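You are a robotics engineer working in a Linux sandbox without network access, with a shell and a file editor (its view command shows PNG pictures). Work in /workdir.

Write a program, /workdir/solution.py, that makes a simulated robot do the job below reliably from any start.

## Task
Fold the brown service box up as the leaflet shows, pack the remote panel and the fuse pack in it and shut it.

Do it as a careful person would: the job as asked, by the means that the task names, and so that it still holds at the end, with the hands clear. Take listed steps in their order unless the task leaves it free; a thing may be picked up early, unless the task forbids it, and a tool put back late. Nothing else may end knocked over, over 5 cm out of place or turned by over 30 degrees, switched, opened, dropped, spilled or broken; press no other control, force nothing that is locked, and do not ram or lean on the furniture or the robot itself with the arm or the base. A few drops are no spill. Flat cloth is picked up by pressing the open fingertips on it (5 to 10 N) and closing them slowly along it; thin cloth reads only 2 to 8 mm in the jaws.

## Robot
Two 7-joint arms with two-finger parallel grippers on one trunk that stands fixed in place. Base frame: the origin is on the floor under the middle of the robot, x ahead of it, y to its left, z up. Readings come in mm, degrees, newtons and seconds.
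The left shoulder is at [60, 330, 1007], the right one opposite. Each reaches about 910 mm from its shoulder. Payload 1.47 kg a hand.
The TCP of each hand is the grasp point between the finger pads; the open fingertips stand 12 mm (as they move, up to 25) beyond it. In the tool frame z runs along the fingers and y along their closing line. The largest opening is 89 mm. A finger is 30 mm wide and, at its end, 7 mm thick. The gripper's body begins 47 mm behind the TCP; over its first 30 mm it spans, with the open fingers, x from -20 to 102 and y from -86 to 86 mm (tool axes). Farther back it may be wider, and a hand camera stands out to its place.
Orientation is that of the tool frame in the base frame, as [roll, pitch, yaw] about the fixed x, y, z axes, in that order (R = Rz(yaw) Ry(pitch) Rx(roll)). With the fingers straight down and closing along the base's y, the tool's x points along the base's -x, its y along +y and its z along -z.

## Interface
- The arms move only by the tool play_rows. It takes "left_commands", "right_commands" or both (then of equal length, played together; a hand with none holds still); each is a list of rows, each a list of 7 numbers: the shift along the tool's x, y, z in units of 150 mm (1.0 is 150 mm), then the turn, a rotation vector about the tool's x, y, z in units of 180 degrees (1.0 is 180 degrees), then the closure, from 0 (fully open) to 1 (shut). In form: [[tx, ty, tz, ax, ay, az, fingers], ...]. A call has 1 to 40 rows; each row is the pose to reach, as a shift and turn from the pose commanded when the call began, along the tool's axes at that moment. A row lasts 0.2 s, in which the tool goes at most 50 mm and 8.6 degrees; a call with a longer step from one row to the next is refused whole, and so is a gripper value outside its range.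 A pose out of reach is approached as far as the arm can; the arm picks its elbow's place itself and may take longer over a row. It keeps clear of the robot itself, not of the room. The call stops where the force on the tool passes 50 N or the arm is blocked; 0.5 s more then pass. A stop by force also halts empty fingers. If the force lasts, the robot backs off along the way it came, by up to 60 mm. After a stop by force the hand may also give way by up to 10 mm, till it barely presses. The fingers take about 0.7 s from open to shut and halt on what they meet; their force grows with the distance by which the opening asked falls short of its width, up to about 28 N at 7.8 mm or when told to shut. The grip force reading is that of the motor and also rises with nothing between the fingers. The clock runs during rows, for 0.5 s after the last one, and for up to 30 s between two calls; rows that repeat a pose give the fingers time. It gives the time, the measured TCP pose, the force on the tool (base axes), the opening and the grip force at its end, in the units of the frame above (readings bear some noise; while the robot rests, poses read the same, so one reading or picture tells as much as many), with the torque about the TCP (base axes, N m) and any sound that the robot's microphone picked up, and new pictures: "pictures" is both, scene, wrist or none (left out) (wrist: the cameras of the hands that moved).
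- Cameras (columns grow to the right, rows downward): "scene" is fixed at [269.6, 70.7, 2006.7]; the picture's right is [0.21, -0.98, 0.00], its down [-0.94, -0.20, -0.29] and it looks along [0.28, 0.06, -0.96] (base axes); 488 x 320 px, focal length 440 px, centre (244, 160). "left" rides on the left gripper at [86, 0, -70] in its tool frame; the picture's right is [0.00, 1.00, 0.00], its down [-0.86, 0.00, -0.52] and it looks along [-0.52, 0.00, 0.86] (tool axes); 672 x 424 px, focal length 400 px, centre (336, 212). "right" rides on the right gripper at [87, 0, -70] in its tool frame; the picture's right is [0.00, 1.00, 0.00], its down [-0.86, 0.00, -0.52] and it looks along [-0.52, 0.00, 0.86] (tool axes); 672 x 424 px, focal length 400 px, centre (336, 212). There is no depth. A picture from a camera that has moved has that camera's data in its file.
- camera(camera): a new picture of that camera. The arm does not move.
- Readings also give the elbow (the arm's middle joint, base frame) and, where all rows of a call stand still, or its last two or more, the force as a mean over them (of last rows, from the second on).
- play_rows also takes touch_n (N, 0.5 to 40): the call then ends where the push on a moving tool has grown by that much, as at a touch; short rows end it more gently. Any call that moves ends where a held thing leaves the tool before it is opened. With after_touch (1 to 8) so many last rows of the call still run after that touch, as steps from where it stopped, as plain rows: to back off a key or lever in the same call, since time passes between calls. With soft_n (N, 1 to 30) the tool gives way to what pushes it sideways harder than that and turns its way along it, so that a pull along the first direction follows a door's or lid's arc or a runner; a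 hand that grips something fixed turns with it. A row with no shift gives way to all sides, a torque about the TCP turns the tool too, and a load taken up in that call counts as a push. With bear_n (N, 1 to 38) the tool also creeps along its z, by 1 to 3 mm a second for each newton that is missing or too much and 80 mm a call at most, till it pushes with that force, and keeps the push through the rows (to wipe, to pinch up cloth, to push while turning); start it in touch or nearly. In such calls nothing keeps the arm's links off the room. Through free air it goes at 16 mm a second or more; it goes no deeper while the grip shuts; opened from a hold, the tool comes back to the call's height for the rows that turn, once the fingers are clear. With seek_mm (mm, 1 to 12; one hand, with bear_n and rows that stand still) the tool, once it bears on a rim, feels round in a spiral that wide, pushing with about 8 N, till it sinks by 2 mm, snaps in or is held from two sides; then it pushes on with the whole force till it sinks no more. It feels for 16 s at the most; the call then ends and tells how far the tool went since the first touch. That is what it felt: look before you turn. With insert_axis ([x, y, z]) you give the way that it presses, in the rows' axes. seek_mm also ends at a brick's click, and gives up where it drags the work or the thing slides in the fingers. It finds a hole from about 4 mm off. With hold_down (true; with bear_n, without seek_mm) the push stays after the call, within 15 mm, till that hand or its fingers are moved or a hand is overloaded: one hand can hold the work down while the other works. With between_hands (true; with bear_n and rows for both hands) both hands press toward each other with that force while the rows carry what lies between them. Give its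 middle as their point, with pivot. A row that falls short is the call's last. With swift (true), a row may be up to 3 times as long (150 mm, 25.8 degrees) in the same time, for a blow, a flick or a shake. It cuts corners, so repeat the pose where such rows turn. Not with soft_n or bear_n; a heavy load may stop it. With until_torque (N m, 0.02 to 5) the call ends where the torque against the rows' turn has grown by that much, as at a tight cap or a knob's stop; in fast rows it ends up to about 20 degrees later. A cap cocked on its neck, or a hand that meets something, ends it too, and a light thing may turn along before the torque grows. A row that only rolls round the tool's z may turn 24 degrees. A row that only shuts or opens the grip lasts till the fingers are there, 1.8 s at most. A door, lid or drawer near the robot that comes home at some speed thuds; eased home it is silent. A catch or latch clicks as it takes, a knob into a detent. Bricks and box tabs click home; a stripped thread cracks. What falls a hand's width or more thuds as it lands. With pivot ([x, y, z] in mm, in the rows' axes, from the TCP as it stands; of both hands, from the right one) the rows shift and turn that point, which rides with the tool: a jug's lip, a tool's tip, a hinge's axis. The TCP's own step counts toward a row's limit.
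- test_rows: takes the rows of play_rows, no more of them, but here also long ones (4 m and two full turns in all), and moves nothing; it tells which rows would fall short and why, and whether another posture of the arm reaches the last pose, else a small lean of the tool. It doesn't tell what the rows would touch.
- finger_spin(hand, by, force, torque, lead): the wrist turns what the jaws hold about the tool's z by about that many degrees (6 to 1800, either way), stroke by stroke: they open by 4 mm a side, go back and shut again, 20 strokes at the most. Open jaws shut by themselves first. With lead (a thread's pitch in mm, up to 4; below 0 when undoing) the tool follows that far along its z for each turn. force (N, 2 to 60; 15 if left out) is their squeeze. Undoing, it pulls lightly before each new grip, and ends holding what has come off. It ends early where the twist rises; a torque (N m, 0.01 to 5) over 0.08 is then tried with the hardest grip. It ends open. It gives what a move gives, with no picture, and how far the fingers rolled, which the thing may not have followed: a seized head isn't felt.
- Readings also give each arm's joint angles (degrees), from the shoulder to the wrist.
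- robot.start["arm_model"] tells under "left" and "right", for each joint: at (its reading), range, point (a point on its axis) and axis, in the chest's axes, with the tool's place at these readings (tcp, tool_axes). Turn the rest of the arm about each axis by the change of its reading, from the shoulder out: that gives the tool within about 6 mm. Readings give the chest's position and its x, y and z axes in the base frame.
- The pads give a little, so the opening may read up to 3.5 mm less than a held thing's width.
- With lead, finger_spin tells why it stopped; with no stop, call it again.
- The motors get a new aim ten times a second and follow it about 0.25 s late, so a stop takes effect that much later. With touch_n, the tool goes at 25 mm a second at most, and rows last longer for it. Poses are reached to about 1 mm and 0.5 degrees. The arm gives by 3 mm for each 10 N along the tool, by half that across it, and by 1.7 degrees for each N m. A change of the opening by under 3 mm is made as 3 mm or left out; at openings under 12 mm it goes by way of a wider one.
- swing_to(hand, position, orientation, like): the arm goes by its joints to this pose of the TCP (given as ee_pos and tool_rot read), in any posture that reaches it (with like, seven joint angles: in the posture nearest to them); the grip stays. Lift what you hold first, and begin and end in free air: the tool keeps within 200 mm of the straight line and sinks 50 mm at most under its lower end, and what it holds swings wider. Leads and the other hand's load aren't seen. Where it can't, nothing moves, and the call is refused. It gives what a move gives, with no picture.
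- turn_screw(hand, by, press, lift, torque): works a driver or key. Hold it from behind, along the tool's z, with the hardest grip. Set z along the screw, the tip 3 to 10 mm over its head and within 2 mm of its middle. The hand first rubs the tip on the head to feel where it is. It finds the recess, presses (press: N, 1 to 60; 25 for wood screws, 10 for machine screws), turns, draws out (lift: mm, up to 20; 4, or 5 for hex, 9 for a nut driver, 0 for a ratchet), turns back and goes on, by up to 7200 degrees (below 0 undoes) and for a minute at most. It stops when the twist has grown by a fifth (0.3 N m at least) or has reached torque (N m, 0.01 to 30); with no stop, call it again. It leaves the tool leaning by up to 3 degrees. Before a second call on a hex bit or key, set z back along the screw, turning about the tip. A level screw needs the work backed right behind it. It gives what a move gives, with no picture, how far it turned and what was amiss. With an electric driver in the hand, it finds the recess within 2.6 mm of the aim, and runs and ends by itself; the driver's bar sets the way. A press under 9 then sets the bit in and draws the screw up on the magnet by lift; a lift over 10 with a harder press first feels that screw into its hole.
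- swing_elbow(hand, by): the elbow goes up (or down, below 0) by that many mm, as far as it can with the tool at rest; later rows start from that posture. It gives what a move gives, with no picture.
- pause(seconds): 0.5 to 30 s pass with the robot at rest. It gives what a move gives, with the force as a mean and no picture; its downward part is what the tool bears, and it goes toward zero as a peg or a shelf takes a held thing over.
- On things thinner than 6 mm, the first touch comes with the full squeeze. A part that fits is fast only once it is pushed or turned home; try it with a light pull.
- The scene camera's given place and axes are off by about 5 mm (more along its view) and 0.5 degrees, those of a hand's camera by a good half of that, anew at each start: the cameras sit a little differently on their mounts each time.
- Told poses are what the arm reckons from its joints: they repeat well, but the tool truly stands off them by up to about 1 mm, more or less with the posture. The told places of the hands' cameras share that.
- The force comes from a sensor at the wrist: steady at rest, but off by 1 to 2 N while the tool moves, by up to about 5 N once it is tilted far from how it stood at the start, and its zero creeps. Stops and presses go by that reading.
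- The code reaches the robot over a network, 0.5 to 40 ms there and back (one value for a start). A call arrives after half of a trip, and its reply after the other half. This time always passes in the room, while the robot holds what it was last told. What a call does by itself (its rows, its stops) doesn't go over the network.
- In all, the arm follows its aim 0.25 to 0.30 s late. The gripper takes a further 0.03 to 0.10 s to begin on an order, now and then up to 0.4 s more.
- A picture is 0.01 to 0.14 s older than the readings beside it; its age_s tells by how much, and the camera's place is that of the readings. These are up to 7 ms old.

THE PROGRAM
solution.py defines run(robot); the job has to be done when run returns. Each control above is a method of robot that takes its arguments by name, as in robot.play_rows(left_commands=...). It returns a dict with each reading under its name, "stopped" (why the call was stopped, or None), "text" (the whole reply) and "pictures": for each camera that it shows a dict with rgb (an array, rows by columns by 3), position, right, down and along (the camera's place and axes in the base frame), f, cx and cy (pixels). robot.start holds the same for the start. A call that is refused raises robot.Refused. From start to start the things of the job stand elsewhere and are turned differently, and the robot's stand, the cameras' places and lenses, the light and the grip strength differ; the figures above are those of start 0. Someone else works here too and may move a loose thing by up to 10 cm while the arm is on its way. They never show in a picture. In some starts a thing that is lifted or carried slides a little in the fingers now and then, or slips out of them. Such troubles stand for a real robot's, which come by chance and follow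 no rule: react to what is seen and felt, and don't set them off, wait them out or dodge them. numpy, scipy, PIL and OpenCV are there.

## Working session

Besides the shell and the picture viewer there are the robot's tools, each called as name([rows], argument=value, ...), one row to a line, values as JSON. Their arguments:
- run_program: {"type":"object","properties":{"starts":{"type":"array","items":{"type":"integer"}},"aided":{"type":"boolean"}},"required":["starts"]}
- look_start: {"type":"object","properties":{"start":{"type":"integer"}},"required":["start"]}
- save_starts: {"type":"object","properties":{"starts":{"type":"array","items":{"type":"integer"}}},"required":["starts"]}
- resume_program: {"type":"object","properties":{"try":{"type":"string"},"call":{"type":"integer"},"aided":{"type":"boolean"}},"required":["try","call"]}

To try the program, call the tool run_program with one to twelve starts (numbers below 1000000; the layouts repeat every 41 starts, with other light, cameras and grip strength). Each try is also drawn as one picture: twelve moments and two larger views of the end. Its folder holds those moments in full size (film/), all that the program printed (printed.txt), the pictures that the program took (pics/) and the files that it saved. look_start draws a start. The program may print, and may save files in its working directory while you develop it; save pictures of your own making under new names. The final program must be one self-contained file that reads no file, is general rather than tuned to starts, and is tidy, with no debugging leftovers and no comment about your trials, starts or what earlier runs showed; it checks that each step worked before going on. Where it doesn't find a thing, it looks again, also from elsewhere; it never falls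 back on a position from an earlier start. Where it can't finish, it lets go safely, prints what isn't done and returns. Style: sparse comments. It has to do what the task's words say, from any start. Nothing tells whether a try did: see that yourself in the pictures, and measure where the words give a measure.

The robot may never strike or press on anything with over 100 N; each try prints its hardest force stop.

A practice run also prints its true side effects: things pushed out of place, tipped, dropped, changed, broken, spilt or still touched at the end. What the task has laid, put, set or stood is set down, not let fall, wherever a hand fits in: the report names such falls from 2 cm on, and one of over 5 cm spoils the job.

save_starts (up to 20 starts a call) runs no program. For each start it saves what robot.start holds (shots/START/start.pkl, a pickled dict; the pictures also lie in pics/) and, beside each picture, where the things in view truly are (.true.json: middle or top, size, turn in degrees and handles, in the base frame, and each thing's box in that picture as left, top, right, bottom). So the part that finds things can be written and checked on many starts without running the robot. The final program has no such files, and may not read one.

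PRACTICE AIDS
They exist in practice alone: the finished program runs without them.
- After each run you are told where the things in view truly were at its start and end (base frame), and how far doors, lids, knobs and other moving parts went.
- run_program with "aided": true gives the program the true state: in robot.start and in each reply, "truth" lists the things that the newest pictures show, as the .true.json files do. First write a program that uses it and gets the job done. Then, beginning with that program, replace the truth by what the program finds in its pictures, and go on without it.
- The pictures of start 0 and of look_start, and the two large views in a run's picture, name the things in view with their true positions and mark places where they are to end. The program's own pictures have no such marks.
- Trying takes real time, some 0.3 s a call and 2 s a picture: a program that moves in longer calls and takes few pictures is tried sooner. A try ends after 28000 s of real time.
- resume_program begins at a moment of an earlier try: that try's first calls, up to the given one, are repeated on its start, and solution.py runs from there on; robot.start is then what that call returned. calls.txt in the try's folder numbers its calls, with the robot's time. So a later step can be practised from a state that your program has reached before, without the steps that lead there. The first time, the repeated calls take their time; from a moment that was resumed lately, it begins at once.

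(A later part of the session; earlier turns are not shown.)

```bash
cd /workdir && cat src/core.py src/model.py src/dev.py
```

```text
"""Fold the service box as its leaflet shows, pack the remote panel and the fuse pack, shut it."""
import re
from collections import namedtuple
from contextlib import suppress
from functools import partial
from heapq import heappop, heappush
from itertools import count, product

import cv2
import numpy as np
from scipy.spatial.transform import Rotation

TABLE = 740.0
UP = np.array([0.0, 0.0, 1.0])
DOWN = -UP
HANDS = ("left", "right")
JAW = 89.0
CAMERA_AT = np.array([86.0, 0.0, -70.0])
CAMERA_TILT = 31.0
WRIST = (76.0, 246.0)
ARM = 638.0

Pose = namedtuple("Pose", "p R gap")


class Failed(Exception):
    """A step did not work and could not be put right."""


def unit(v):
    v = np.asarray(v, float)
    return v / np.linalg.norm(v)


def sin(degrees):
    return np.sin(np.radians(degrees))


def cos(degrees):
    return np.cos(np.radians(degrees))


def tan(degrees):
    return np.tan(np.radians(degrees))


def wrap(degrees, period=360.0):
    return (degrees + period / 2) % period - period / 2


def heading(v):
    return float(np.degrees(np.arctan2(v[1], v[0])))


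def level(degrees):
    return np.array([cos(degrees), sin(degrees), 0.0])


def turn(rotvec):
    return Rotation.from_rotvec(rotvec).as_matrix()


def rotvec(R):
    return Rotation.from_matrix(R).as_rotvec()


def axes(z, x):
    """Tool axes with the fingers along z and the camera as nearly as possible towards x."""
    z = unit(z)
    x = unit(np.asarray(x, float) - z * np.dot(x, z))
    return np.column_stack([x, np.cross(z, x), z])


def tip_length(gap):
    return float(np.interp(gap, [0, 22, 44, 67, 89], [25.0, 25.0, 23.5, 19.5, 12.4]))


def lean_and_spin(R):
    axis = np.cross(DOWN, R[:, 2])
    size = np.linalg.norm(axis)
    lean = axis * np.arctan2(size, -R[2, 2]) / max(size, 1e-9)
    return lean, heading(turn(-lean) @ R[:, 0])


def between(a, b, t):
    """A pose on the way from a to b; the camera never swings through the robot's side, where the wrist ends."""
    (lean_a, spin_a), (lean_b, spin_b) = lean_and_spin(a.R), lean_and_spin(b.R)
    R = turn(lean_a + t * (lean_b - lean_a)) @ axes(DOWN, level(spin_a + t * (spin_b - spin_a)))
    return Pose(a.p + t * (b.p - a.p), R, a.gap + t * (b.gap - a.gap))


def lifted(pose, height):
    return pose._replace(p=pose.p + UP * height)


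def looking(place, target, spin):
    """The tool pose whose camera looks from a place at a target, with the top of its picture at a heading."""
    up, _, along = axes(np.subtract(target, place), level(spin)).T
    R = axes(sin(CAMERA_TILT) * up + cos(CAMERA_TILT) * along, up)
    return Pose(place - R @ CAMERA_AT, R, JAW)


class Frame:
    """A place on the table. With side -1 the y axis is mirrored."""

    def __init__(self, origin, yaw, side=1):
        self.origin = np.array([origin[0], origin[1], TABLE])
        self.yaw, self.side = yaw, side
        self.M = np.column_stack([level(yaw), side * level(yaw + 90), UP])

    def point(self, q):
        return self.origin + np.asarray(q, float) @ self.M.T

    def vector(self, v):
        return np.asarray(v, float) @ self.M.T

    def local(self, p):
        return (np.asarray(p, float) - self.origin) @ self.M

    def moved(self, shift, angle=0.0, about=(0, 0, 0)):
        """This frame, turned about one of its own points and then shifted in base axes."""
        turned = Frame((0, 0), self.yaw + angle, self.side)
        return Frame(self.point(about) + shift - turned.vector(about), turned.yaw, self.side)

    def tip(self, q, z=DOWN, x=(1, 0, 0), gap=0.0):
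        """The tool pose that puts the middle between the fingertips at q."""
        R = axes(self.vector(z), self.vector(x))
        return Pose(self.point(q) - R[:, 2] * tip_length(gap), R, gap)


class Chain:
    """An arm's joints, used to choose a posture with the elbow up and the wrist in mid range."""

    REST = np.radians([25, 5, 0, 110, 0, 70, 0])
    PULL = np.array([0.2, 0.3, 1.0, 0.2, 0.5, 0.2, 0.3])

    def __init__(self, model, chest):
        self.at = np.radians(model["at"])
        self.range = np.radians(model["range"])
        self.points = np.array(model["point"]) + chest
        self.axes = [unit(a) for a in model["axis"]]
        self.tcp = np.array(model["tcp"]) + chest
        self.tool = np.array(model["tool_axes"]).T
        self.shoulder = self.points[0]

    def forward(self, q):
        R, shift, joint_axes, joint_points = np.eye(3), np.zeros(3), [], []
        for axis, point, angle in zip(self.axes, self.points, q - self.at):
            joint_axes.append(R @ axis)
            joint_points.append(R @ point + shift)
            step = turn(axis * angle)
            shift = shift + R @ (point - step @ point)
            R = R @ step
        return R @ self.tcp + shift, R @ self.tool, np.array(joint_axes), np.array(joint_points)

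    def posture(self, pose):
        q = self.REST.copy()
        for i in range(80):
            p, R, joint_axes, joint_points = self.forward(q)
            error = np.r_[(pose.p - p) / 300, rotvec(pose.R @ R.T)]
            J = np.vstack([np.cross(joint_axes, p - joint_points).T / 300, joint_axes.T])
            inverse = J.T @ np.linalg.inv(J @ J.T + 1e-3 * np.eye(6))
            step = inverse @ error
            if i < 65:
                step += 0.5 * (np.eye(7) - inverse @ J) @ (self.PULL * (self.REST - q))
            step *= min(1.0, 0.3 / (np.abs(step).max() + 1e-9))
            q = np.clip(q + step, self.range[:, 0] + 0.05, self.range[:, 1] - 0.05)
        return np.degrees(q)


class Arms:
    """Moves the hands through poses in the base frame and keeps track of what was commanded."""

    def __init__(self, robot):
        self.robot = robot
        self.reply = robot.start
        self.clicks = 0
        chest = np.array(robot.start["chest position"])
        self.chain = {h: Chain(robot.start["arm_model"][h], chest) for h in HANDS}
        self.aim = {h: self.measured(h) for h in HANDS}

    def measured(self, hand):
        R = Rotation.from_euler("xyz", self.reply[hand + "_tool_rot"], degrees=True).as_matrix()
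        return Pose(np.array(self.reply[hand + "_ee_pos"]), R, self.width(hand))

    def width(self, hand):
        return float(np.clip(self.reply[hand + "_grip_width"], 0, JAW))

    def force(self, hand):
        return np.array(self.reply[hand + "_force"])

    def settle(self, hand):
        self.aim[hand] = self.measured(hand)._replace(gap=self.aim[hand].gap)

    def shifted(self, hand, by, gap=None):
        pose = self.aim[hand]
        return Pose(pose.p + by, pose.R, pose.gap if gap is None else gap)

    def steps(self, ways, speed):
        """Cuts the ways into rows; the hands reach their n-th poses together."""
        last = {h: self.aim[h] for h in ways}
        rows = {h: [] for h in ways}
        for i in range(max(map(len, ways.values()))):
            goal = {h: way[min(i, len(way) - 1)] for h, way in ways.items()}
            parts = 1
            for h in ways:
                (lean_a, spin_a), (lean_b, spin_b) = lean_and_spin(last[h].R), lean_and_spin(goal[h].R)
                angle = np.degrees(np.linalg.norm(lean_b - lean_a)) + abs(spin_b - spin_a)
                parts = max(parts, np.linalg.norm(goal[h].p - last[h].p) / speed, angle / 8,
                            abs(goal[h].gap - last[h].gap) / 24)
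            parts = int(np.ceil(parts - 1e-6))
            for h in ways:
                rows[h] += [between(last[h], goal[h], k / parts) for k in range(1, parts + 1)]
            last = goal
        return rows

    def play(self, rows, **options):
        commands = {}
        for h, poses in rows.items():
            p, R, _ = self.aim[h]
            commands[h + "_commands"] = [[*map(float, R.T @ (q.p - p) / 150), *map(float, rotvec(R.T @ q.R) / np.pi),
                                          float(np.clip(1 - q.gap / JAW, 0, 1))] for q in poses]
        self.reply = self.robot.play_rows(**commands, **options)
        self.clicks += self.reply["text"].count("click")
        for h, poses in rows.items():
            self.aim[h] = poses[-1]
            off = np.linalg.norm(self.measured(h).p - self.aim[h].p)
            twist = np.degrees(np.linalg.norm(rotvec(self.measured(h).R.T @ self.aim[h].R)))
            free = np.linalg.norm(self.force(h)) < 4 or f"{h} hand out of reach" in self.reply["text"]
            if self.reply["stopped"] or free and (off > 2 or twist > 2):
                self.settle(h)
        return self.reply["stopped"]

    def move(self, ways, speed=40.0, loaded=False, **options):
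        """Tells of a stop by touch or by a lost load. Card that springs from the jaws is no reason to stop."""
        rows = self.steps(ways, speed)
        first, total = 0, max(map(len, rows.values()))
        while first < total:
            stop = self.play({h: poses[first:first + 40] for h, poses in rows.items()}, **options)
            if not stop:
                first += 40
            elif "touch_n" in options or loaded and "left the tool" in stop:
                return stop
            elif "left the tool" in stop:
                row = re.search(r"stopped in row (\d+)", self.reply["text"])
                first = min(first + (int(row[1]) if row else 40), total) - 1
            else:
                raise Failed(stop)
        for h, way in ways.items():
            missed = np.linalg.norm(self.measured(h).p - way[-1].p) > 12 and way[-1].p[2] < TABLE + 120
            if missed and f"{h} hand out of reach" in self.reply["text"]:
                raise Failed(f"the {h} hand does not reach its work")
        return None

    def go(self, hand, *way, **options):
        return self.move({hand: way}, **options)

    def reaches(self, hand, pose):
        x, y, z = (pose.p - self.chain[hand].shoulder) @ pose.R
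        return np.hypot(np.hypot(x, y) - WRIST[0], z - WRIST[1]) < ARM

    def outward(self, hand, point):
        return level(heading(point - self.chain[hand].shoulder))

    def swing(self, hand, pose):
        orientation = Rotation.from_matrix(pose.R).as_euler("xyz", degrees=True)
        self.reply = self.robot.swing_to(hand=hand, position=pose.p.tolist(), orientation=orientation.tolist(),
                                         like=self.chain[hand].posture(pose).tolist())
        self.settle(hand)

    def straighten(self, hand):
        """In free air, brings an arm whose joints have wandered back to its easy posture."""
        if np.abs(self.chain[hand].posture(self.aim[hand]) - self.reply[hand + "_joint angles"]).max() > 40:
            with suppress(self.robot.Refused):
                self.swing(hand, self.aim[hand])

    def press(self, hand, newtons):
        """Bears down and keeps that push. The arm yields outwards under load, so it is aimed a little inwards."""
        pose = self.aim[hand]
        way = unit(DOWN - 0.25 * self.outward(hand, pose.p))
        self.go(hand, *[pose] * 5, bear_n=newtons, hold_down=True, insert_axis=(pose.R.T @ way).tolist())
        self.aim[hand] = self.shifted(hand, self.measured(hand).p - pose.p + way * 0.5 * newtons)

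    def withdraw(self):
        """Draws each hand that is near the table back along its fingers, then up."""
        for hand in HANDS:
            if self.aim[hand].p[2] < TABLE + 200:
                back = self.aim[hand].R[:, 2] * -50
                self.go(hand, self.shifted(hand, back), self.shifted(hand, back + UP * 110), speed=15)

    def give_up(self):
        """Sets down what is held and takes the hands clear."""
        for hand in HANDS:
            with suppress(Failed, self.robot.Refused):
                if self.width(hand) > max(self.aim[hand].gap + 2, 35):
                    self.go(hand, self.shifted(hand, DOWN * (self.aim[hand].p[2] - TABLE - 25)), touch_n=4)
                self.go(hand, *[self.shifted(hand, UP, min(self.width(hand) + 12, JAW))] * 4)
        with suppress(Failed, self.robot.Refused):
            self.withdraw()

    def picture(self, camera):
        return self.robot.camera(camera=camera)["pictures"][camera]
CARD = 2.8
BALANCE = np.array([0.0, 61.0, 0.0])
GYRATION = 135.0

Panel = namedtuple("Panel", "parent hinge outward outline")


def lay_out_blank():
    """The flat blank about the middle of its base: x away from the robot, y towards the lid."""

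    def panel(parent, hinge, outward, outline):
        return Panel(parent, np.r_[hinge, CARD / 2], np.r_[outward, 0.0], np.array(outline, float))

    def both(*half):
        return [*half, *[(-x, y) for x, y in reversed(half)]]

    panels = {
        "base": panel(None, (0, 0), (1, 0), both((81.5, -81.5), (81.5, 81.5))),
        "front wall": panel("base", (0, -81.5), (0, -1), both((83, -81.5), (83, -130.6))),
        "wall top": panel("front wall", (0, -130.6), (0, -1), both((79, -130.6), (79, -137.5))),
        "inner wall": panel("wall top", (0, -137.5), (0, -1), both(
            (79, -137.5), (76, -183.5), (61, -183.5), (61, -186.5), (29, -186.5), (29, -183.5))),
        "back wall": panel("base", (0, 81.5), (0, 1), both((82, 81.5), (82, 130.5))),
        "lid": panel("back wall", (0, 130.5), (0, 1), both((77.5, 130.5), (77.5, 283.4))),
        "flap": panel("lid", (0, 283.4), (0, 1), both((72, 283.4), (60, 323.5))),
    }
    for name, s in (("far", 1), ("near", -1)):
        flip = np.array([s, 1])
        panels[name + " side"] = panel("base", (81.5 * s, 0), (s, 0), flip * [
            (81.5, -78.3), (131, -78.3), (131, 78.3), (81.5, 78.3)])
        panels[name + " front ear"] = panel(name + " side", (81.5 * s, -78.3), (0, -1), flip * [
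            (84.5, -78.3), (84.5, -137.5), (120, -137.5), (129, -117), (129, -78.3)])
        panels[name + " back ear"] = panel(name + " side", (81.5 * s, 78.3), (0, 1), flip * [
            (84.5, 78.3), (84.5, 133.5), (119.5, 133.5), (129, 113), (129, 78.3)])
        panels[name + " wing"] = panel("lid", (77 * s, 220), (s, 0), flip * [
            (77, 137), (86, 139), (95, 145), (103, 154), (111, 166), (118, 180), (118, 260), (77, 276)])
    return panels


PANELS = lay_out_blank()


class Box:
    """Where the box stands and how far each crease is folded, in degrees."""

    def __init__(self, frame, angles=None):
        self.frame = frame
        self.angles = {**dict.fromkeys(PANELS, 0.0), **(angles or {})}

    def folded(self, angles):
        return Box(self.frame, {**self.angles, **angles})

    def placings(self):
        """For each panel the turn and shift that take it from the flat blank to its place in the box's frame."""
        placings = {None: (np.eye(3), np.zeros(3))}
        for name, panel in PANELS.items():
            R, shift = placings[panel.parent]
            step = turn(np.cross(DOWN, panel.outward) * np.radians(self.angles[name]))
            placings[name] = R @ step, shift + R @ (panel.hinge - step @ panel.hinge)
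        return placings

    def outside(self, name, x, y):
        """Where a point of the blank's underside now is, and the direction in which a push there folds its panel."""
        R, shift = self.placings()[name]
        return R @ (x, y, 0) + shift, R[:, 2]

    def rim(self):
        """Points along the edges of all panels, in the base frame."""
        placings, points = self.placings(), []
        for name, panel in PANELS.items():
            R, shift = placings[name]
            corners = np.pad(panel.outline, ((0, 0), (0, 1))) @ R.T + shift
            points += list(np.linspace(corners, np.roll(corners, 1, axis=0), 8))
        return self.frame.point(np.vstack(points))


import json, pickle, traceback, sys
LOG = open("log.txt", "w")
def log(*a):
    print(*a, file=LOG); LOG.flush()
def r0(v, n=0): return " ".join(f"{x:.{n}f}" for x in np.ravel(v))
SHORT = {"front wall": "fw", "wall top": "wt", "inner wall": "iw", "back wall": "bw", "lid": "lid", "flap": "flap", "far side": "Fs", "near side": "Ns",
         "far front ear": "Ffe", "near front ear": "Nfe", "far back ear": "Fbe", "near back ear": "Nbe", "far wing": "Fw", "near wing": "Nw"}
class Spy:
    def __init__(s, robot):
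        s.r = robot; s.Refused = robot.Refused; s.n = STATE["n"] if STATE else 0; s.start = dict(robot.start); s.bench = None; s.truth = {}; s.shown = {}
        if STATE: s.start.update(arm_model=STATE["arm_model"], **{"chest position": STATE["chest"]})
        s.note(s.start)
    def note(s, rep):
        for t in rep.get("truth") or []: s.truth[t["name"].replace("brown service box ", "")] = t
    def angles(s):
        side = s.bench.box.frame.side if s.bench.box else 1
        out = {}
        for k, t in s.truth.items():
            if "now" in t:
                k = k.replace("right", "far" if side > 0 else "near").replace("left", "near" if side > 0 else "far").replace("lid ", "")
                if k in SHORT: out[k] = t["now"]
        return out
    def __getattr__(s, name):
        def call(**kw):
            rep = getattr(s.r, name)(**kw); s.n += 1; s.note(rep)
            if name == "camera": return rep
            f = sys._getframe(1)
            while f.f_code.co_name in ("play", "move", "go", "press", "swing"): f = f.f_back
            line = f"{s.n} {f.f_code.co_name}"
            for h in HANDS:
                if h + "_commands" in kw or kw.get("hand") == h:
                    R = Rotation.from_euler("xyz", rep[h + "_tool_rot"], degrees=True).as_matrix(); w = rep[h + "_grip_width"]
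                    p = np.array(rep[h + "_ee_pos"]) + R[:, 2] * tip_length(w)
                    line += f" {h[0]}({r0(s.bench.box.frame.local(p) if s.bench.box else p)}) g{w:.0f}"
                    if np.linalg.norm(rep[h + "_force"]) > 2.5: line += f" F({r0(rep[h + '_force'])})"
                    if rep[h + "_grip_force"] > 3 and w > 1: line += f" G{rep[h + '_grip_force']:.0f}"
                    q = rep[h + "_joint angles"]
                    if abs(q[2]) > 50 or abs(q[4]) > 120 or abs(q[6]) > 155: line += f" q({r0(q)})"
            for k, v in s.angles().items():
                if abs(v - s.shown.get(k, 0)) > 1.5: line += f" {SHORT[k]}={v:.0f}"; s.shown[k] = v
            b = s.truth.get("brown service box")
            if b and abs(b["tilt"] - s.shown.get("tilt", 0)) >= 2: line += f" tilt={b['tilt']}"; s.shown["tilt"] = b["tilt"]
            extra = [l for l in rep["text"].split("\n") if not any(l.startswith(k) for k in ("time_s", "left_", "right_", "chest", "truth", "left joints", "right joints")) and l.strip()]
            extra = " | ".join(extra)
            if f.f_code.co_name != "views" or "q(" in line or "short" in extra or rep["stopped"]: log(line, extra[:400])
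            return rep
        return call
def fr(f): return f and [f.origin.tolist(), float(f.yaw), f.side]
def dump(spy, b):
    return dict(n=spy.n, arm_model=spy.start["arm_model"], chest=spy.start["chest position"], edge=fr(b.edge), box=b.box and [fr(b.box.frame), {k: float(v) for k, v in b.box.angles.items()}],
                items={k.name: fr(v) for k, v in b.items.items()}, clicks=b.arms.clicks, depths=list(b.depths), mounts={h: m.tolist() for h, m in b.mounts.items()})
def run(robot):
    spy = Spy(robot); b = spy.bench = Bench(spy); spy.Refused = robot.Refused
    if STATE:
        b.edge = Frame(*STATE["edge"]); b.box = Box(Frame(*STATE["box"][0]), STATE["box"][1])
        b.items = {i: Frame(*STATE["items"][i.name]) for i in ITEMS if i.name in STATE["items"]}
        b.arms.clicks = STATE.get("clicks", 0); b.depths = tuple(STATE.get("depths", ANYWHERE))
        for h in HANDS: b.mounts[h][:] = STATE["mounts"][h]
    views0, locate0, looks = b.views, b.locate, []
    def views(poses):
        out = views0(poses)
        for i, v in enumerate(out): v.n = spy.n - len(out) + i + 1
        looks.append(dict(n=[(v.hand, v.n) for v in out], hands={h: tuple(b.arms.measured(h)) for h in HANDS}, state=dump(spy, b), truth=dict(spy.truth), angles=spy.angles()))
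        return out
    def locate(vs, creases=()):
        ok = locate0(vs, creases); t = spy.truth.get("brown service box"); f = b.box.frame
        line = f"  LOOK {vs[0].n} {ok} q={fit_box(vs, b.box, creases)[1]:.2f} at {r0(f.origin[:2], 1)} {wrap(f.yaw):.1f}"
        if t: line += f" err {r0((f.origin - t['centre'])[:2], 1)} {wrap(f.yaw - t['yaw'], 180):.1f}"
        if creases or sys._getframe(1).f_code.co_name != "look": log(line, f"edge {b.edge.origin[0]:.0f}/{b.edge.yaw:.1f}" * (not creases), " ".join(f"{SHORT[c]}={b.box.angles[c]:.0f}" + (f"/{spy.angles().get(c, -99):.0f}" if t else "") for c in creases))
        return ok
    b.views, b.locate = views, locate
    move0 = b.arms.move
    def move(ways, **k):
        f = sys._getframe(1)
        while f.f_code.co_name in ("move", "go"): f = f.f_back
        every, cams = SNAP.get(f.f_code.co_name, (0, ""))
        if not every or "touch_n" in k or "bear_n" in k: return move0(ways, **k)
        for i in range(0, max(map(len, ways.values())), every):
            r = move0({h: w[i:i + every] or w[-1:] for h, w in ways.items()}, **k); n = spy.n
            for c in cams.split(): cv2.imwrite(f"s{n}{c[0]}.jpg", b.arms.picture(c)["rgb"][:, :, ::-1])
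            if r: return r
    b.arms.move = move
    try:
        for i, (name, step) in list(enumerate(plan_steps(b)))[FIRST:LAST + 1]:
            json.dump(dump(spy, b), open(f"state{i}.json", "w"), default=lambda a: a.tolist()); log(f"== {i} {name} (call {spy.n})")
            step()
        json.dump(dump(spy, b), open(f"state{i + 1}.json", "w"), default=lambda a: a.tolist()); log(f"== {i + 1} END (call {spy.n})")
        if LAST > 90 and spy.truth:
            for k in range(2): spy.pause(seconds=30)
            b.look()
    except Exception as e:
        log(traceback.format_exc()[-500:]); print("FAILED", name, e)
    pickle.dump(looks, open("looks.pkl", "wb"))
```

```bash
cd /workdir && sed -n 300,480p src/job.py
```

```text
        self.arms.go(hand, lifted(ajar, 120), lifted(ajar, 40))
        self.arms.go(hand, ajar, *[grip] * 4, speed=15)

    def release(self, hand, grip):
        ajar = grip._replace(gap=36)
        self.arms.go(hand, grip, *[ajar] * 4, lifted(ajar, 120), speed=20)

    def drag(self, goal):
        hand, box = self.bench.front_hand, self.bench.box
        self.take(hand, self.on_side(hand, box.frame))
        self.arms.go(hand, self.on_side(hand, goal), speed=15)
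        self.release(hand, self.on_side(hand, goal))
        self.bench.box = Box(goal, box.angles)
        self.bench.look()

    def prop(self, x, y):
        """The lid hand tips the box up by a side, so that a finger of the other gets under its front end."""
        hand, holder, frame = self.bench.front_hand, self.bench.lid_hand, self.bench.box.frame
        taken = self.on_side(holder, frame, camera=-1)
        grip = taken._replace(p=taken.p + frame.vector((33 * cos(self.bench.box.angles["near side"]), 0, 0)))
        pivot, R = frame.point((0, 323, 0)), turn(np.cross(UP, frame.M[:, 1]) * 38 / (323 - y))
        under = [self.finger(hand, (x, y + dy, z), UP, 55) for dy, z in ((-28, 110), (-28, 40), (-20, 26), (10, 26))]
        self.take(holder, taken)
        self.arms.move({holder: [grip, Pose(pivot + R @ (grip.p - pivot), R @ grip.R, 0)], hand: under[:3]}, speed=25)
        self.arms.go(hand, under[3], speed=10)
        return taken, grip

    def square_up(self):
        bench = self.bench
        for _ in range(4):
            if bench.at_workplace(bench.box.frame, 1.3 if bench.depths in (ROCKING, OVERHANGING) else 1.7):
                return
            if bench.box.angles["far side"] > 40:
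                self.drag(bench.workplace(bench.box.frame))
            else:
                bench.rest("right")
                Shifter(bench).to_edge()
        raise Failed("the box does not stay in its place")

    def fold(self, depths, action, wanted):
        """Repeats an action until the cameras show each crease between its two angles."""
        self.bench.depths = depths
        for _ in range(4):
            self.square_up()
            try:
                action()
                trouble = None
            except Failed as failure:
                trouble = str(failure)
                self.arms.withdraw()
            self.bench.box = self.bench.box.folded({name: np.mean(span) for name, span in wanted.items()})
            self.bench.look(*wanted)
            angles = self.bench.box.angles
            wrong = [f"the {name} stands at {angles[name]:.0f} degrees"
                     for name, (low, high) in wanted.items() if not low <= angles[name] <= high]
            if not wrong and not trouble:
                return
        raise Failed(trouble or ", ".join(wrong))

    def turn_in(self, hand, name, y, angle):
        """Bends a side or a wing inwards. If it still lies flat, the pad has to be under its edge already."""
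        x, edge = PANELS[name].hinge[0], np.abs(PANELS[name].outline[:, 0]).max()
        s, width, start = np.sign(x), edge - abs(x), self.bench.box.angles[name]
        above = self.pad(hand, x + s * 12, y + 45 * self.bench.own_end(hand), 100)
        if start > 22:
            self.arms.go(hand, above, *[self.pad(hand, x + s * (width * cos(start) + 14), y, z) for z in (60, 8)],
                         speed=30)
        arc = [self.pad(hand, x + s * (width - 9) * cos(a), y, 1.4 + (width - 9) * sin(a))
               for a in np.linspace(max(14, start - 20), angle, 13)]
        self.arms.go(hand, *arc, arc[-1], speed=15)
        self.arms.go(hand, *arc[::-1][:6], above, speed=15)

    def far_side(self):
        """Pressing the overhang down rocks the far edge up."""
        hand, holder = self.bench.front_hand, self.bench.lid_hand
        if self.bench.box.angles["far side"] <= 22:
            drop = np.interp(self.bench.edge.local(self.bench.box.frame.point((0, 40, 0)))[0], (40, 92), (12, 6))
            rock = [self.finger(holder, (-122, 40, z), lean=15) for z in (70, 10, 3, 0, -drop / 2, -drop)]
            self.arms.move({holder: rock, hand: [self.pad(hand, 148, -38, z) for z in (70, 20, 6)]})
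            self.arms.go(hand, self.pad(hand, 122, -38, 6), speed=10)
            self.arms.go(holder, *rock[::-1])
        self.hold(holder, 20, 35, 18)
        self.turn_in(hand, "far side", -38, 134)
        self.let_go(holder)

    def near_side(self):
        hand, holder = self.bench.front_hand, self.bench.lid_hand
        self.hold(holder, -12, 35, 18)
        if self.bench.box.angles["near side"] <= 22:
            self.arms.go(hand, *[self.pad(hand, *point) for point in (
                (-60, -85, 100), (-120, -38, 45), (-148, -38, 10), (-148, -38, -17), (-127, -38, -17))], speed=30)
        self.turn_in(hand, "near side", -38, 134)
        self.let_go(holder)

    def ears(self, end):
        """The inner finger sweeps the ear round, then the jaws nip it against the side, which so stays up."""
        hand, holder = (self.bench.lid_hand, self.bench.front_hand)[::end]
        frame, R = self.bench.box.frame, self.slant(hand, 10)
        self.hold(holder, 0, -112 * end, 10)
        sweep = [(128, 116, 100, 60), (128, 116, 32, 60), (96, 116, 32, 60), (66, 110, 32, 60), (54, 80, 32, 60),
                 (56, 52, 32, 50), (62, 50, 32, 26), (66, 50, 32, 19), (66, 50, 32, 19)]
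        leave = [(54, 60, 32, 56), (54, 84, 36, 60), (54, 90, 100, 60)]
        for s in (1, -1):
            for way, speed in ((sweep[:2], 35), (sweep[2:], 10), (leave, 15)):
                self.arms.go(hand, *[frame.tip((s * (x + gap / 2), end * y, z), R[:, 2], R[:, 0], gap)
                                     for x, y, z, gap in way], speed=speed)
        self.let_go(holder)

    def raise_front(self):
        hand, holder = self.bench.front_hand, self.bench.lid_hand
        taken, grip = self.prop(-50, -186)
        arc = [self.finger(hand, (-50, -81.5 - 90 * cos(a), 90 * sin(a)), (0, sin(a), cos(a)), 52)
               for a in range(30, 91, 15)]
        self.arms.go(holder, lifted(grip, -2), speed=8)
        self.arms.go(hand, *arc, arc[-1], speed=15)
        self.arms.go(hand, *arc[::-1], *[self.finger(hand, (-50, -205, z), UP, 52) for z in (50, 110)], speed=25)
        self.release(holder, taken)

    def stand_sides(self):
        """One finger on each back ear, the far one first, pulls the sides upright and holds the box."""
        hand = self.bench.lid_hand
        way = [self.bench.box.frame.tip((x, 83, z), (-tan(tilt), 0, -1), (0, 1, 0), JAW) for x, z, tilt in (
            (10, 130, 11), (10, 76, 11), (8, 64, 11), (-6, 57, 11), (-8, 53, 6), (-4, 49, 0), (0, 47, 0))]
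        self.arms.go(hand, *way[:2])
        self.arms.go(hand, *way[2:], speed=5)
        self.arms.press(hand, 12)

    def roll_front(self):
        hand, box = self.bench.front_hand, self.bench.box

        def pushing(wall, top, inner, lean, gap):
            bent = box.folded({"front wall": wall, "wall top": top, "inner wall": inner})
            point, push = bent.outside("inner wall", 0, -170)
            back = np.array([0, cos(lean), sin(lean)])
            return self.astride(*(point - 7 * back * np.clip(0.5 + 2 * back @ push, 0, 1))[1:], lean, gap)

        if self.arms.clicks >= 2:
            return
        if box.angles["wall top"]:
            way = [self.astride(y + gap * cos(lean), 22 + gap * sin(lean), lean, gap) for y, lean, gap in (
                (-130, 45, JAW), (-86, 45, JAW), (-86, 45, 62), (-86, 30, 54), (-86, 16, 48))]
        else:
            way = [pushing(*stage) for stage in (
                (min(box.angles["front wall"] - 6, 40), 0, 0, 60, 0), (50, 0, 0, 58, 0), (65, 2, 2, 54, 0),
                (80, 4, 4, 48, 24), (90, 12, 8, 40, 52), (90, 30, 10, 32, 54), (90, 50, 10, 24, 54),
                (90, 70, 10, 20, 54), (90, 85, 15, 16, 52))]
        behind = way[0]._replace(p=way[0].p + box.frame.vector((0, -30, 0)))
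        self.stand_sides()
        self.arms.go(hand, lifted(behind, 90), behind)
        self.arms.go(hand, *way, pushing(90, 90, 30, 12, 44), pushing(90, 90, 50, 6, 36),
                     self.astride(-53, 8, 0, 32), speed=8)
        self.bench.box = box.folded({"wall top": 53, "inner wall": 42})
        self.lock_tabs()
        self.bench.box = box.folded({"wall top": 84, "inner wall": 96})
        self.let_go(*HANDS)

    def lock_tabs(self):
        """Rocking nips ease the tabs over the base, a stroke down sets them in their slots, a press clicks them home."""
        hand = self.bench.front_hand
        for _ in range(8):
            width = np.clip(self.arms.width(hand), 14, 24)
            nip = [self.astride(max(width - 90, -73.5), 8, lean, width - 10) for lean in (-4, -4, -2, 0, 2, 2)]
            self.arms.go(hand, *[self.astride(width - 83, 8, -4, width + 5)] * 2, *nip)
            if self.arms.width(hand) < 11.5:
                break
        else:
            self.arms.go(hand, *[self.astride(-53, z, 0, 36) for z in (8, 8, 8, 120)], speed=15)
            raise Failed("the inner wall does not go down")
        self.arms.go(hand, *[self.astride(-75 + lean / 3, z, lean, 6.5) for z, lean in (
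            (8, 0), (8, 0), (8, 0), (8, 0), (4, -2), (2, -5), (1, -2), (0, 2), (-2, -2), (-2, -5), (-2, 0), (5, 0))])
        self.arms.go(hand, *[self.astride(-66, z, 0, 24) for z in (6, 6, 6, 6, 66)], speed=15)
        self.arms.go(hand, *[self.astride(-76, z, 0) for z in (66, 66, 66, 51)], speed=5)
        for newtons in (12, 22, 32):
            self.arms.press(hand, newtons)
            if self.arms.clicks >= 2:
                return
        raise Failed("the tabs did not click into their slots")

    def raise_back(self):
        """Pins the back wall down and tips the tray up against it; lifting the lid might bend the wrong crease."""
        hand, holder = self.bench.front_hand, self.bench.lid_hand
```

```bash
cd /workdir && cat tools/lg tools/sum; tools/lg 048_start25 | cut -c1-230 | tail -75
```

```text
#!/bin/bash
# lg RUN [from step [to step]]: short log
d=$(ls -d /workdir/runs/$1* | head -1)
awk -v a=${2:-0} -v b=${3:-99} '/^== /{s=$2} s>=a&&s<=b' $d/log.txt | sed -E 's/ q\([^)]*\)//g; s/stops so far: [0-9]+, the hardest at [0-9]+ N( \| )?//; s/stopped in row ([0-9]+) \((left|right) hand\): the force on the tool changed.*/TOUCH@\1/' | grep -vE "^[0-9]+ (views|straighten|rest|let_go|hold_at|shove|survey)( [lr]\([^)]*\) g[0-9]+( F\([^)]*\))?)+ *$" | sed -E "s/ (Ffe|Nfe|Fbe|Nbe)=[0-9]+\/[0-9]+//g" | cut -c1-170
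#!/usr/bin/env python3
# sum RUN: one line per try: steps that needed repeats, stops, failures
import sys,glob,re
for d in sorted(glob.glob(f'/workdir/runs/{sys.argv[1]}*')):
    L=open(d+'/log.txt').read().split('\n'); out=[]; st={}
    for l in L:
        m=re.match(r'== (\d+)',l)
        if m: cur=st[int(m[1])]=[]
        else: cur.append(l)
    for k,ls in st.items():
        looks=[l for l in ls if 'LOOK' in l]; f=[]
        if k==3: f.append(f'{len(looks)-1}push')
        elif k in(1,15): f.append(f"{sum('carry' in l and 'TOUCH' in l or 'carry' in l and 'changed by' in l for l in ls)}set/{sum(' pick ' in l for l in ls)/3:.1f}pick")
        elif len(looks)>1: f.append(f'{len(looks)}looks')
        if any(' drag ' in l for l in ls): f.append('drag')
        if k==10: f.append(f"{sum('lock_tabs' in l for l in ls)-3}nip")
        for w in('passed its limit','out of reach','blocked','left the tool','thud','short'):
            if any(w in l for l in ls): f.append(w.upper())
        q=[float(re.search(r'q=([\d.]+)',l)[1]) for l in looks]
        if q and min(q)<.85 and k!=15: f.append(f'q{min(q)}')
        F=[max(abs(int(x)) for x in m.split()) for l in ls for m in re.findall(r'F\(([^)]*)\)',l)]
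        if F and max(F)>27: f.append(f'F{max(F)}')
        if f: out.append(f"{k}:{','.join(f)}")
    last=[l for l in L if 'LOOK' in l][-1:] or ['']
    print(d.split('/')[-1],' '.join(out),'| END' if 'END' in '\n'.join(L) else f'| FAIL@{k} '+[l for l in L if l][-1][-90:],' '.join(re.findall(r'(?:bw|lid|flap|Fw|Nw)=\S+',last[0])))
== 0 find the box (call 0)
== 1 make room (call 6)
14 pick r(257 381 34) g68 
15 pick r(259 382 18) g68 TOUCH@1
16 pick r(258 380 100) g68 
25 pick r(332 344 35) g68 
26 pick r(332 343 8) g68 
27 pick r(333 343 16) g45 G26 
28 carry r(290 599 35) g45 G27 
29 carry r(290 599 5) g45 G27 TOUCH@3
30 carry r(289 599 136) g55 
37 pick r(72 431 34) g72 
38 pick r(72 431 8) g72 
39 pick r(71 430 15) g50 G28 
40 carry r(116 574 34) g42 stopped in row 21 (right hand): the held thing left the tool; the commanded pose is now the measured one
41 carry r(115 574 169) g59 
48 pick r(106 553 35) g72 
49 pick r(107 553 9) g72 
50 pick r(106 552 16) g50 G27 
51 carry r(145 669 34) g50 G27 
52 carry r(145 670 4) g50 F(-1 2 3) G27 TOUCH@3
53 carry r(143 670 137) g59 
== 2 measure the left camera (call 58)
  LOOK 66 True q=0.88 at 479.5 139.4 -21.6 err -1.5 -6.6 -0.6 edge 310/-1.5 
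== 3 bring the box to the table's edge (call 67)
  LOOK 70 True q=1.00 at 480.3 145.2 -21.3 err -0.7 -0.8 -0.3 edge 310/-1.5 
  LOOK 76 True q=0.99 at 382.3 165.5 -3.4 err -1.7 -2.5 -0.4 edge 308/-1.5 
78 shove l(0 -210 1) g76 TOUCH@4
  LOOK 82 True q=1.00 at 375.2 -46.8 -1.4 err -0.8 -2.8 -0.4 edge 308/-1.5 
83 shove l(-133 19 251) g79 left hand out of reach, approached as far as the arm can: row 23 (row 23: the arm would meet the robot's body; short by 6.0 mm and 4.0 degrees
^^^^^^^^^^^^^^^^^^^^^
  File "solution.py", line 256, in go
    return self.move({hand: way}, **options)
           ~~~~~~~~~^^^^^^^^^^^^^^^^^^^^^^^^
  File "solution.py", line 1522, in move
    if not every or "touch_n" in k or "bear_n" in k: return move0(ways, **k)
                                                            ~~~~~^^^^^^^^^^^
  File "solution.py", line 252, in move
    raise Failed(f"the {h} hand does not reach its work")
<run_path>.Failed: the left hand does not reach its work
```

```bash
cd /workdir && tools/lg 048_start24 3 6 | cut -c1-230; echo; tools/lg 048_start24 11 14 | cut -c1-250; grep -h "out of reach" runs/048_*/log.txt | cut -c1-330
```

```text
== 3 bring the box to the table's edge (call 45)
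  LOOK 47 True q=1.00 at 455.5 254.6 31.3 err -1.5 -1.4 0.3 edge 309/4.3 
  LOOK 54 True q=1.00 at 371.9 222.2 9.6 err -2.1 0.2 -0.4 edge 313/5.3 
56 shove l(1 347 1) g76 TOUCH@4
  LOOK 60 True q=1.00 at 377.2 75.2 5.1 err -1.8 0.2 0.1 edge 313/5.3 
== 4 measure the right camera (call 61)
  LOOK 69 True q=0.99 at 380.4 69.4 5.0 err 1.4 -5.6 -0.0 edge 313/5.3 
== 5 raise the far side (call 70)
71 far_side l(-123 27 -5) g0 r(127 -40 25) g49 Ns=-5 tilt=8 
72 far_side r(100 -38 25) g49 tilt=10 
73 far_side l(-122 28 73) g0 Ns=-1 tilt=8 
74 hold_at l(19 23 14) g0 F(-1 -1 6) bw=2 Fs=10 tilt=2 
75 hold_at l(18 23 12) g0 F(-3 2 5) bw=0 tilt=0 stopped in row 3 (left hand): the force on the tool passed its limit at 50 N (the readings are from after the stop); the c
76 withdraw l(18 56 160) g0 Fs=1 
77 withdraw r(117 -71 168) g49 
  LOOK 80 True q=0.92 at 366.7 75.6 1.9 err -0.3 0.6 -0.1  Fs=1/1
  LOOK 85 True q=0.99 at 366.0 75.4 1.9 err -1.0 0.4 -0.1 edge 313/5.3 
  LOOK 91 True q=0.99 at 385.2 75.6 4.4 err -1.8 -0.4 0.4 edge 313/5.3 
93 far_side l(-120 26 -4) g0 F(0 1 3) r(125 -38 25) g49 Ns=-6 tilt=8 
94 far_side r(100 -38 25) g49 tilt=10 
95 far_side l(-122 27 73) g0 Ns=-2 tilt=7 
96 hold_at l(21 24 12) g0 tilt=0 
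98 turn_in r(31 -38 50) g49 
99 turn_in r(71 -83 119) g49 
  LOOK 103 True q=0.89 at 373.5 73.4 1.5 err -0.5 1.4 -0.5  Fs=-0/1
105 far_side l(-121 27 -6) g0 F(-0 1 3) r(125 -38 25) g50 Ns=-6 tilt=9 
106 far_side r(99 -38 25) g50 tilt=11 
107 far_side l(-122 27 72) g0 Ns=-1 tilt=7 
108 hold_at l(21 23 13) g0 F(-2 -1 5) Fs=8 tilt=2 
109 hold_at l(21 23 12) g0 F(-4 -1 20) Fs=11 tilt=0 
110 turn_in r(32 -37 53) g50 F(3 0 2) Fs=127 
111 turn_in r(71 -84 116) g50 Fs=65 
  LOOK 114 True q=0.92 at 365.2 71.4 -0.5 err -0.8 0.4 -0.5  Fs=62/65
== 6 raise the near side (call 115)
116 take r(98 5 62) g44 
117 take r(96 7 23) g3 F(-3 1 5) G25 Fs=89 
118 drag r(136 20 23) g3 F(-3 -1 5) G25 
119 release r(138 19 141) g36 Fs=65 
  LOOK 121 True q=0.95 at 414.3 77.4 4.7 err -0.7 0.4 -0.3  Fs=62/65
124 hold_at l(-12 23 12) g0 F(-4 0 19) Ns=0 
125 near_side r(-105 -38 2) g50 
126 turn_in r(-32 -37 52) g51 F(-6 -0 2) Nbe=-3 Nfe=-3 Ns=136 
127 turn_in r(-71 -83 120) g50 Nbe=-1 Nfe=-1 Ns=70 
  LOOK 131 True q=0.95 at 415.0 77.3 4.8 err -1.0 0.3 -0.2  Fs=62/65 Ns=68/70

== 11 raise the back wall (call 190)
191 take l(-82 6 61) g44 
192 take l(-82 6 20) g3 G25 
193 prop l(-81 8 49) g3 G25 r(0 -105 14) g0 tilt=5 
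194 prop r(0 -75 15) g0 
195 release l(-81 9 167) g36 
196 hold_at l(0 107 16) g0 F(-1 1 5) lid=2 bw=8 tilt=11 
197 hold_at l(-0 107 15) g0 F(-3 1 16) lid=0 bw=11 
198 raise_back r(1 68 139) g0 Fbe=89 bw=87 Fs=89 Nbe=89 Ns=89 tilt=87 
199 raise_back r(0 -92 194) g0 Fbe=85 bw=30 Nbe=84 tilt=30 
200 raise_back l(0 223 215) g0 
201 lay_open r(-5 14 11) g0 tilt=0 
202 lay_open r(-5 13 9) g0 F(-4 -4 18) 
203 lay_open l(0 159 168) g0 lid=-3 bw=12 
  LOOK 206 True q=0.92 at 425.6 86.1 7.7 err 3.6 0.1 0.7  fw=90/90 bw=11/12 Fs=94/89 Ns=82/89
== 12 fold the far wing in (call 207)
208 lay_lid r(6 189 21) g0 tilt=3 
209 lay_lid l(117 244 25) g50 
210 lay_lid l(91 244 25) g50 
211 lay_lid l(89 245 25) g51 F(4 3 -3) G3 r(5 191 8) g0 F(-5 -5 14) Fw=23 lid=0 tilt=13 
212 lay_lid r(5 191 8) g0 F(-6 -5 22) 
213 turn_in l(25 244 30) g50 F(2 0 3) Fw=170 
214 turn_in l(67 290 120) g50 Fw=88 
215 free_lid r(6 165 153) g0 bw=15 tilt=0 
  LOOK 218 True q=0.91 at 426.8 87.8 8.3 err 3.8 0.8 0.3  fw=90/90 bw=15/15 Fs=97/89 Fw=87/88 Ns=81/89
== 13 fold the near wing in (call 219)
220 lay_lid r(3 190 23) g0 tilt=5 
221 lay_lid l(-115 245 96) g50 left hand out of reach, approached as far as the arm can: row 7 (row 7: the arm would meet the robot's body; short by 16.0 mm and 0.0 degre
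222 withdraw l(-133 278 239) g50 
223 withdraw r(3 168 177) g0 tilt=0 
  LOOK 226 True q=0.89 at 426.9 87.4 8.3 err 3.9 0.4 0.3  fw=90/90 bw=14/15 Fs=97/89 Fw=87/88 Ns=81/89 Nw=8/0
228 lay_lid r(5 188 21) g0 tilt=6 
229 lay_lid l(-116 245 100) g50 left hand out of reach, approached as far as the arm can: row 7 (row 7: the arm would meet the robot's body; short by 20.0 mm and 0.0 degr
230 withdraw l(-134 277 243) g50 
231 withdraw r(5 167 176) g0 tilt=0 
  LOOK 234 True q=0.92 at 427.1 87.6 8.3 err 4.1 0.6 0.3  fw=90/90 bw=14/14 Fs=96/89 Fw=88/88 Ns=81/89 Nw=6/0
236 lay_lid r(5 188 19) g0 tilt=6 
237 lay_lid l(-116 245 95) g50 left hand out of reach, approached as far as the arm can: row 7 (row 7: the arm would meet the robot's body; short by 15.0 mm and 0.0 degre
238 withdraw l(-133 278 238) g50 
239 withdraw r(5 167 175) g0 tilt=0 
  LOOK 242 True q=0.92 at 426.8 87.5 8.3 err 3.8 0.5 0.3  fw=89/90 bw=14/14 Fs=97/89 Fw=88/88 Ns=81/89 Nw=5/0
244 lay_lid r(5 188 20) g0 bw=13 tilt=6 
245 lay_lid l(-116 245 95) g50 left hand out of reach, approached as far as the arm can: row 7 (row 7: the arm would meet the robot's body; short by 15.0 mm and 0.0 degre
246 withdraw l(-134 278 238) g50 
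247 withdraw r(5 167 176) g0 tilt=0 
  LOOK 250 True q=0.92 at 427.2 87.8 8.3 err 4.2 0.8 0.3  fw=89/90 bw=14/14 Fs=96/89 Fw=87/88 Ns=81/89 Nw=7/0
Traceback (most recent call last):
  File "solution.py", line 1531, in run
    step()
    ~~~~^^
  File "solution.py", line 1043, in fold
    raise Failed(trouble or ", ".join(wrong))
<run_path>.Failed: the left hand does not reach its work

221 lay_lid l(-115 245 96) g50 q(-16 -112 -111 181 -66 90 -98) left hand out of reach, approached as far as the arm can: row 7 (row 7: the arm would meet the robot's body; short by 16.0 mm and 0.0 degrees) | stops so far: 1, the hardest at 50 N
229 lay_lid l(-116 245 100) g50 q(-17 -115 -112 181 -66 93 -97) left hand out of reach, approached as far as the arm can: row 7 (row 7: the arm would meet the robot's body; short by 20.0 mm and 0.0 degrees) | stops so far: 1, the hardest at 50 N
237 lay_lid l(-116 245 95) g50 q(-16 -112 -112 181 -67 90 -98) left hand out of reach, approached as far as the arm can: row 7 (row 7: the arm would meet the robot's body; short by 15.0 mm and 0.0 degrees) | stops so far: 1, the hardest at 50 N
245 lay_lid l(-116 245 95) g50 q(-16 -112 -112 181 -66 90 -99) left hand out of reach, approached as far as the arm can: row 7 (row 7: the arm would meet the robot's body; short by 15.0 mm and 0.0 degrees) | stops so far: 1, the hardest at 50 N
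83 shove l(-133 19 251) g79 q(-29 -56 67 117 49 90 176) left hand out of reach, approached as far as the arm can: row 23 (row 23: the arm would meet the robot's body; short by 6.0 mm and 4.0 degrees)
```

```bash
cd /workdir && tools/lg 048_start40 8 8 | cut -c1-230; grep "LOOK" runs/048_start40/log.txt | sed -n 8,14p; tools/lg 048_start40 12 12
```

```text
== 8 fold the back ears in (call 119)
122 ears l(158 116 32) g60 
123 ears l(75 50 32) g19 Fbe=3 Fs=88 
124 ears l(83 90 100) g58 Fs=62 
125 ears l(-158 115 32) g58 
126 ears l(-76 50 32) g17 Nbe=162 Ns=87 
127 ears l(-84 90 99) g58 Nbe=85 Ns=66 
  LOOK 130 True q=0.97 at 494.7 -11.2 -4.4 err -0.3 1.8 -0.4  Fs=60/62 Ns=64/66
134 ears l(158 115 32) g60 
135 ears l(75 49 31) g17 Fbe=162 Fs=90 
136 ears l(83 89 99) g58 Fbe=84 Fs=60 
137 ears l(-158 116 31) g58 
138 ears l(-76 50 31) g19 Nbe=160 Ns=86 
139 ears l(-84 91 100) g61 Nbe=90 Ns=66 
  LOOK 143 True q=0.98 at 495.0 -11.3 -4.5 err -1.0 0.7 -0.5  Fs=58/60 Ns=65/66
  LOOK 84 True q=0.92 at 503.6 -5.7 -2.2 err -0.4 5.3 -0.2 edge 424/-1.7 
  LOOK 96 True q=0.96 at 493.0 -11.6 -4.6 err -0.0 1.4 -0.6  Fs=61/62
  LOOK 106 True q=0.96 at 493.0 -12.0 -4.7 err -1.0 1.0 -0.7  Fs=60/62 Ns=67/69
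  LOOK 118 True q=0.98 at 494.4 -11.2 -4.3 err -0.6 1.8 -0.3  Fs=57/59 Ffe=80/84 Ns=64/65 Nfe=80/86
  LOOK 130 True q=0.97 at 494.7 -11.2 -4.4 err -0.3 1.8 -0.4  Fs=60/62 Ffe=81/84 Fbe=2/3 Ns=64/66 Nfe=82/86 Nbe=82/85
  LOOK 143 True q=0.98 at 495.0 -11.3 -4.5 err -1.0 0.7 -0.5  Fs=58/60 Ffe=80/84 Fbe=85/84 Ns=65/66 Nfe=81/86 Nbe=87/90
  LOOK 154 True q=0.99 at 488.0 -11.0 -4.9 err -1.0 2.0 0.1  fw=40/41 Fs=58/60 Ffe=80/84 Fbe=85/84 Ns=68/69 Nfe=76/86 Nbe=87/90
== 12 fold the far wing in (call 189)
190 lay_lid r(9 189 22) g0 tilt=2 
191 lay_lid l(117 245 25) g50 
192 lay_lid l(91 246 25) g50 
193 lay_lid l(90 246 26) g51 F(7 -0 -2) G4 r(4 190 8) g0 F(-6 -4 16) bw=14 lid=0 Fw=11 tilt=14 
194 lay_lid r(4 190 8) g0 F(-8 -6 23) 
195 turn_in l(26 243 31) g50 F(1 -2 4) Fw=161 
196 turn_in l(67 290 119) g50 Fw=83 
197 free_lid r(6 166 154) g0 bw=16 tilt=0 
  LOOK 199 True q=0.98 at 490.6 -9.0 -2.9 err -1.4 1.0 0.1  fw=88/90 bw=15/16 Fs=86/89 Fw=77/83 Ns=88/90
201 lay_lid r(5 189 21) g0 tilt=7 
202 lay_lid r(6 191 8) g0 F(-4 -4 12) tilt=15 
203 lay_lid r(6 191 8) g0 F(-6 -6 23) 
204 turn_in l(78 244 27) g50 
205 turn_in l(26 245 28) g50 F(3 -1 6) Fw=172 
206 turn_in l(67 290 119) g50 Fw=92 
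207 free_lid r(5 166 152) g0 tilt=0 
  LOOK 209 True q=0.98 at 490.9 -8.9 -2.9 err -1.1 1.1 0.1  fw=88/90 bw=17/17 Fs=86/89 Fw=87/92 Ns=88/90
```

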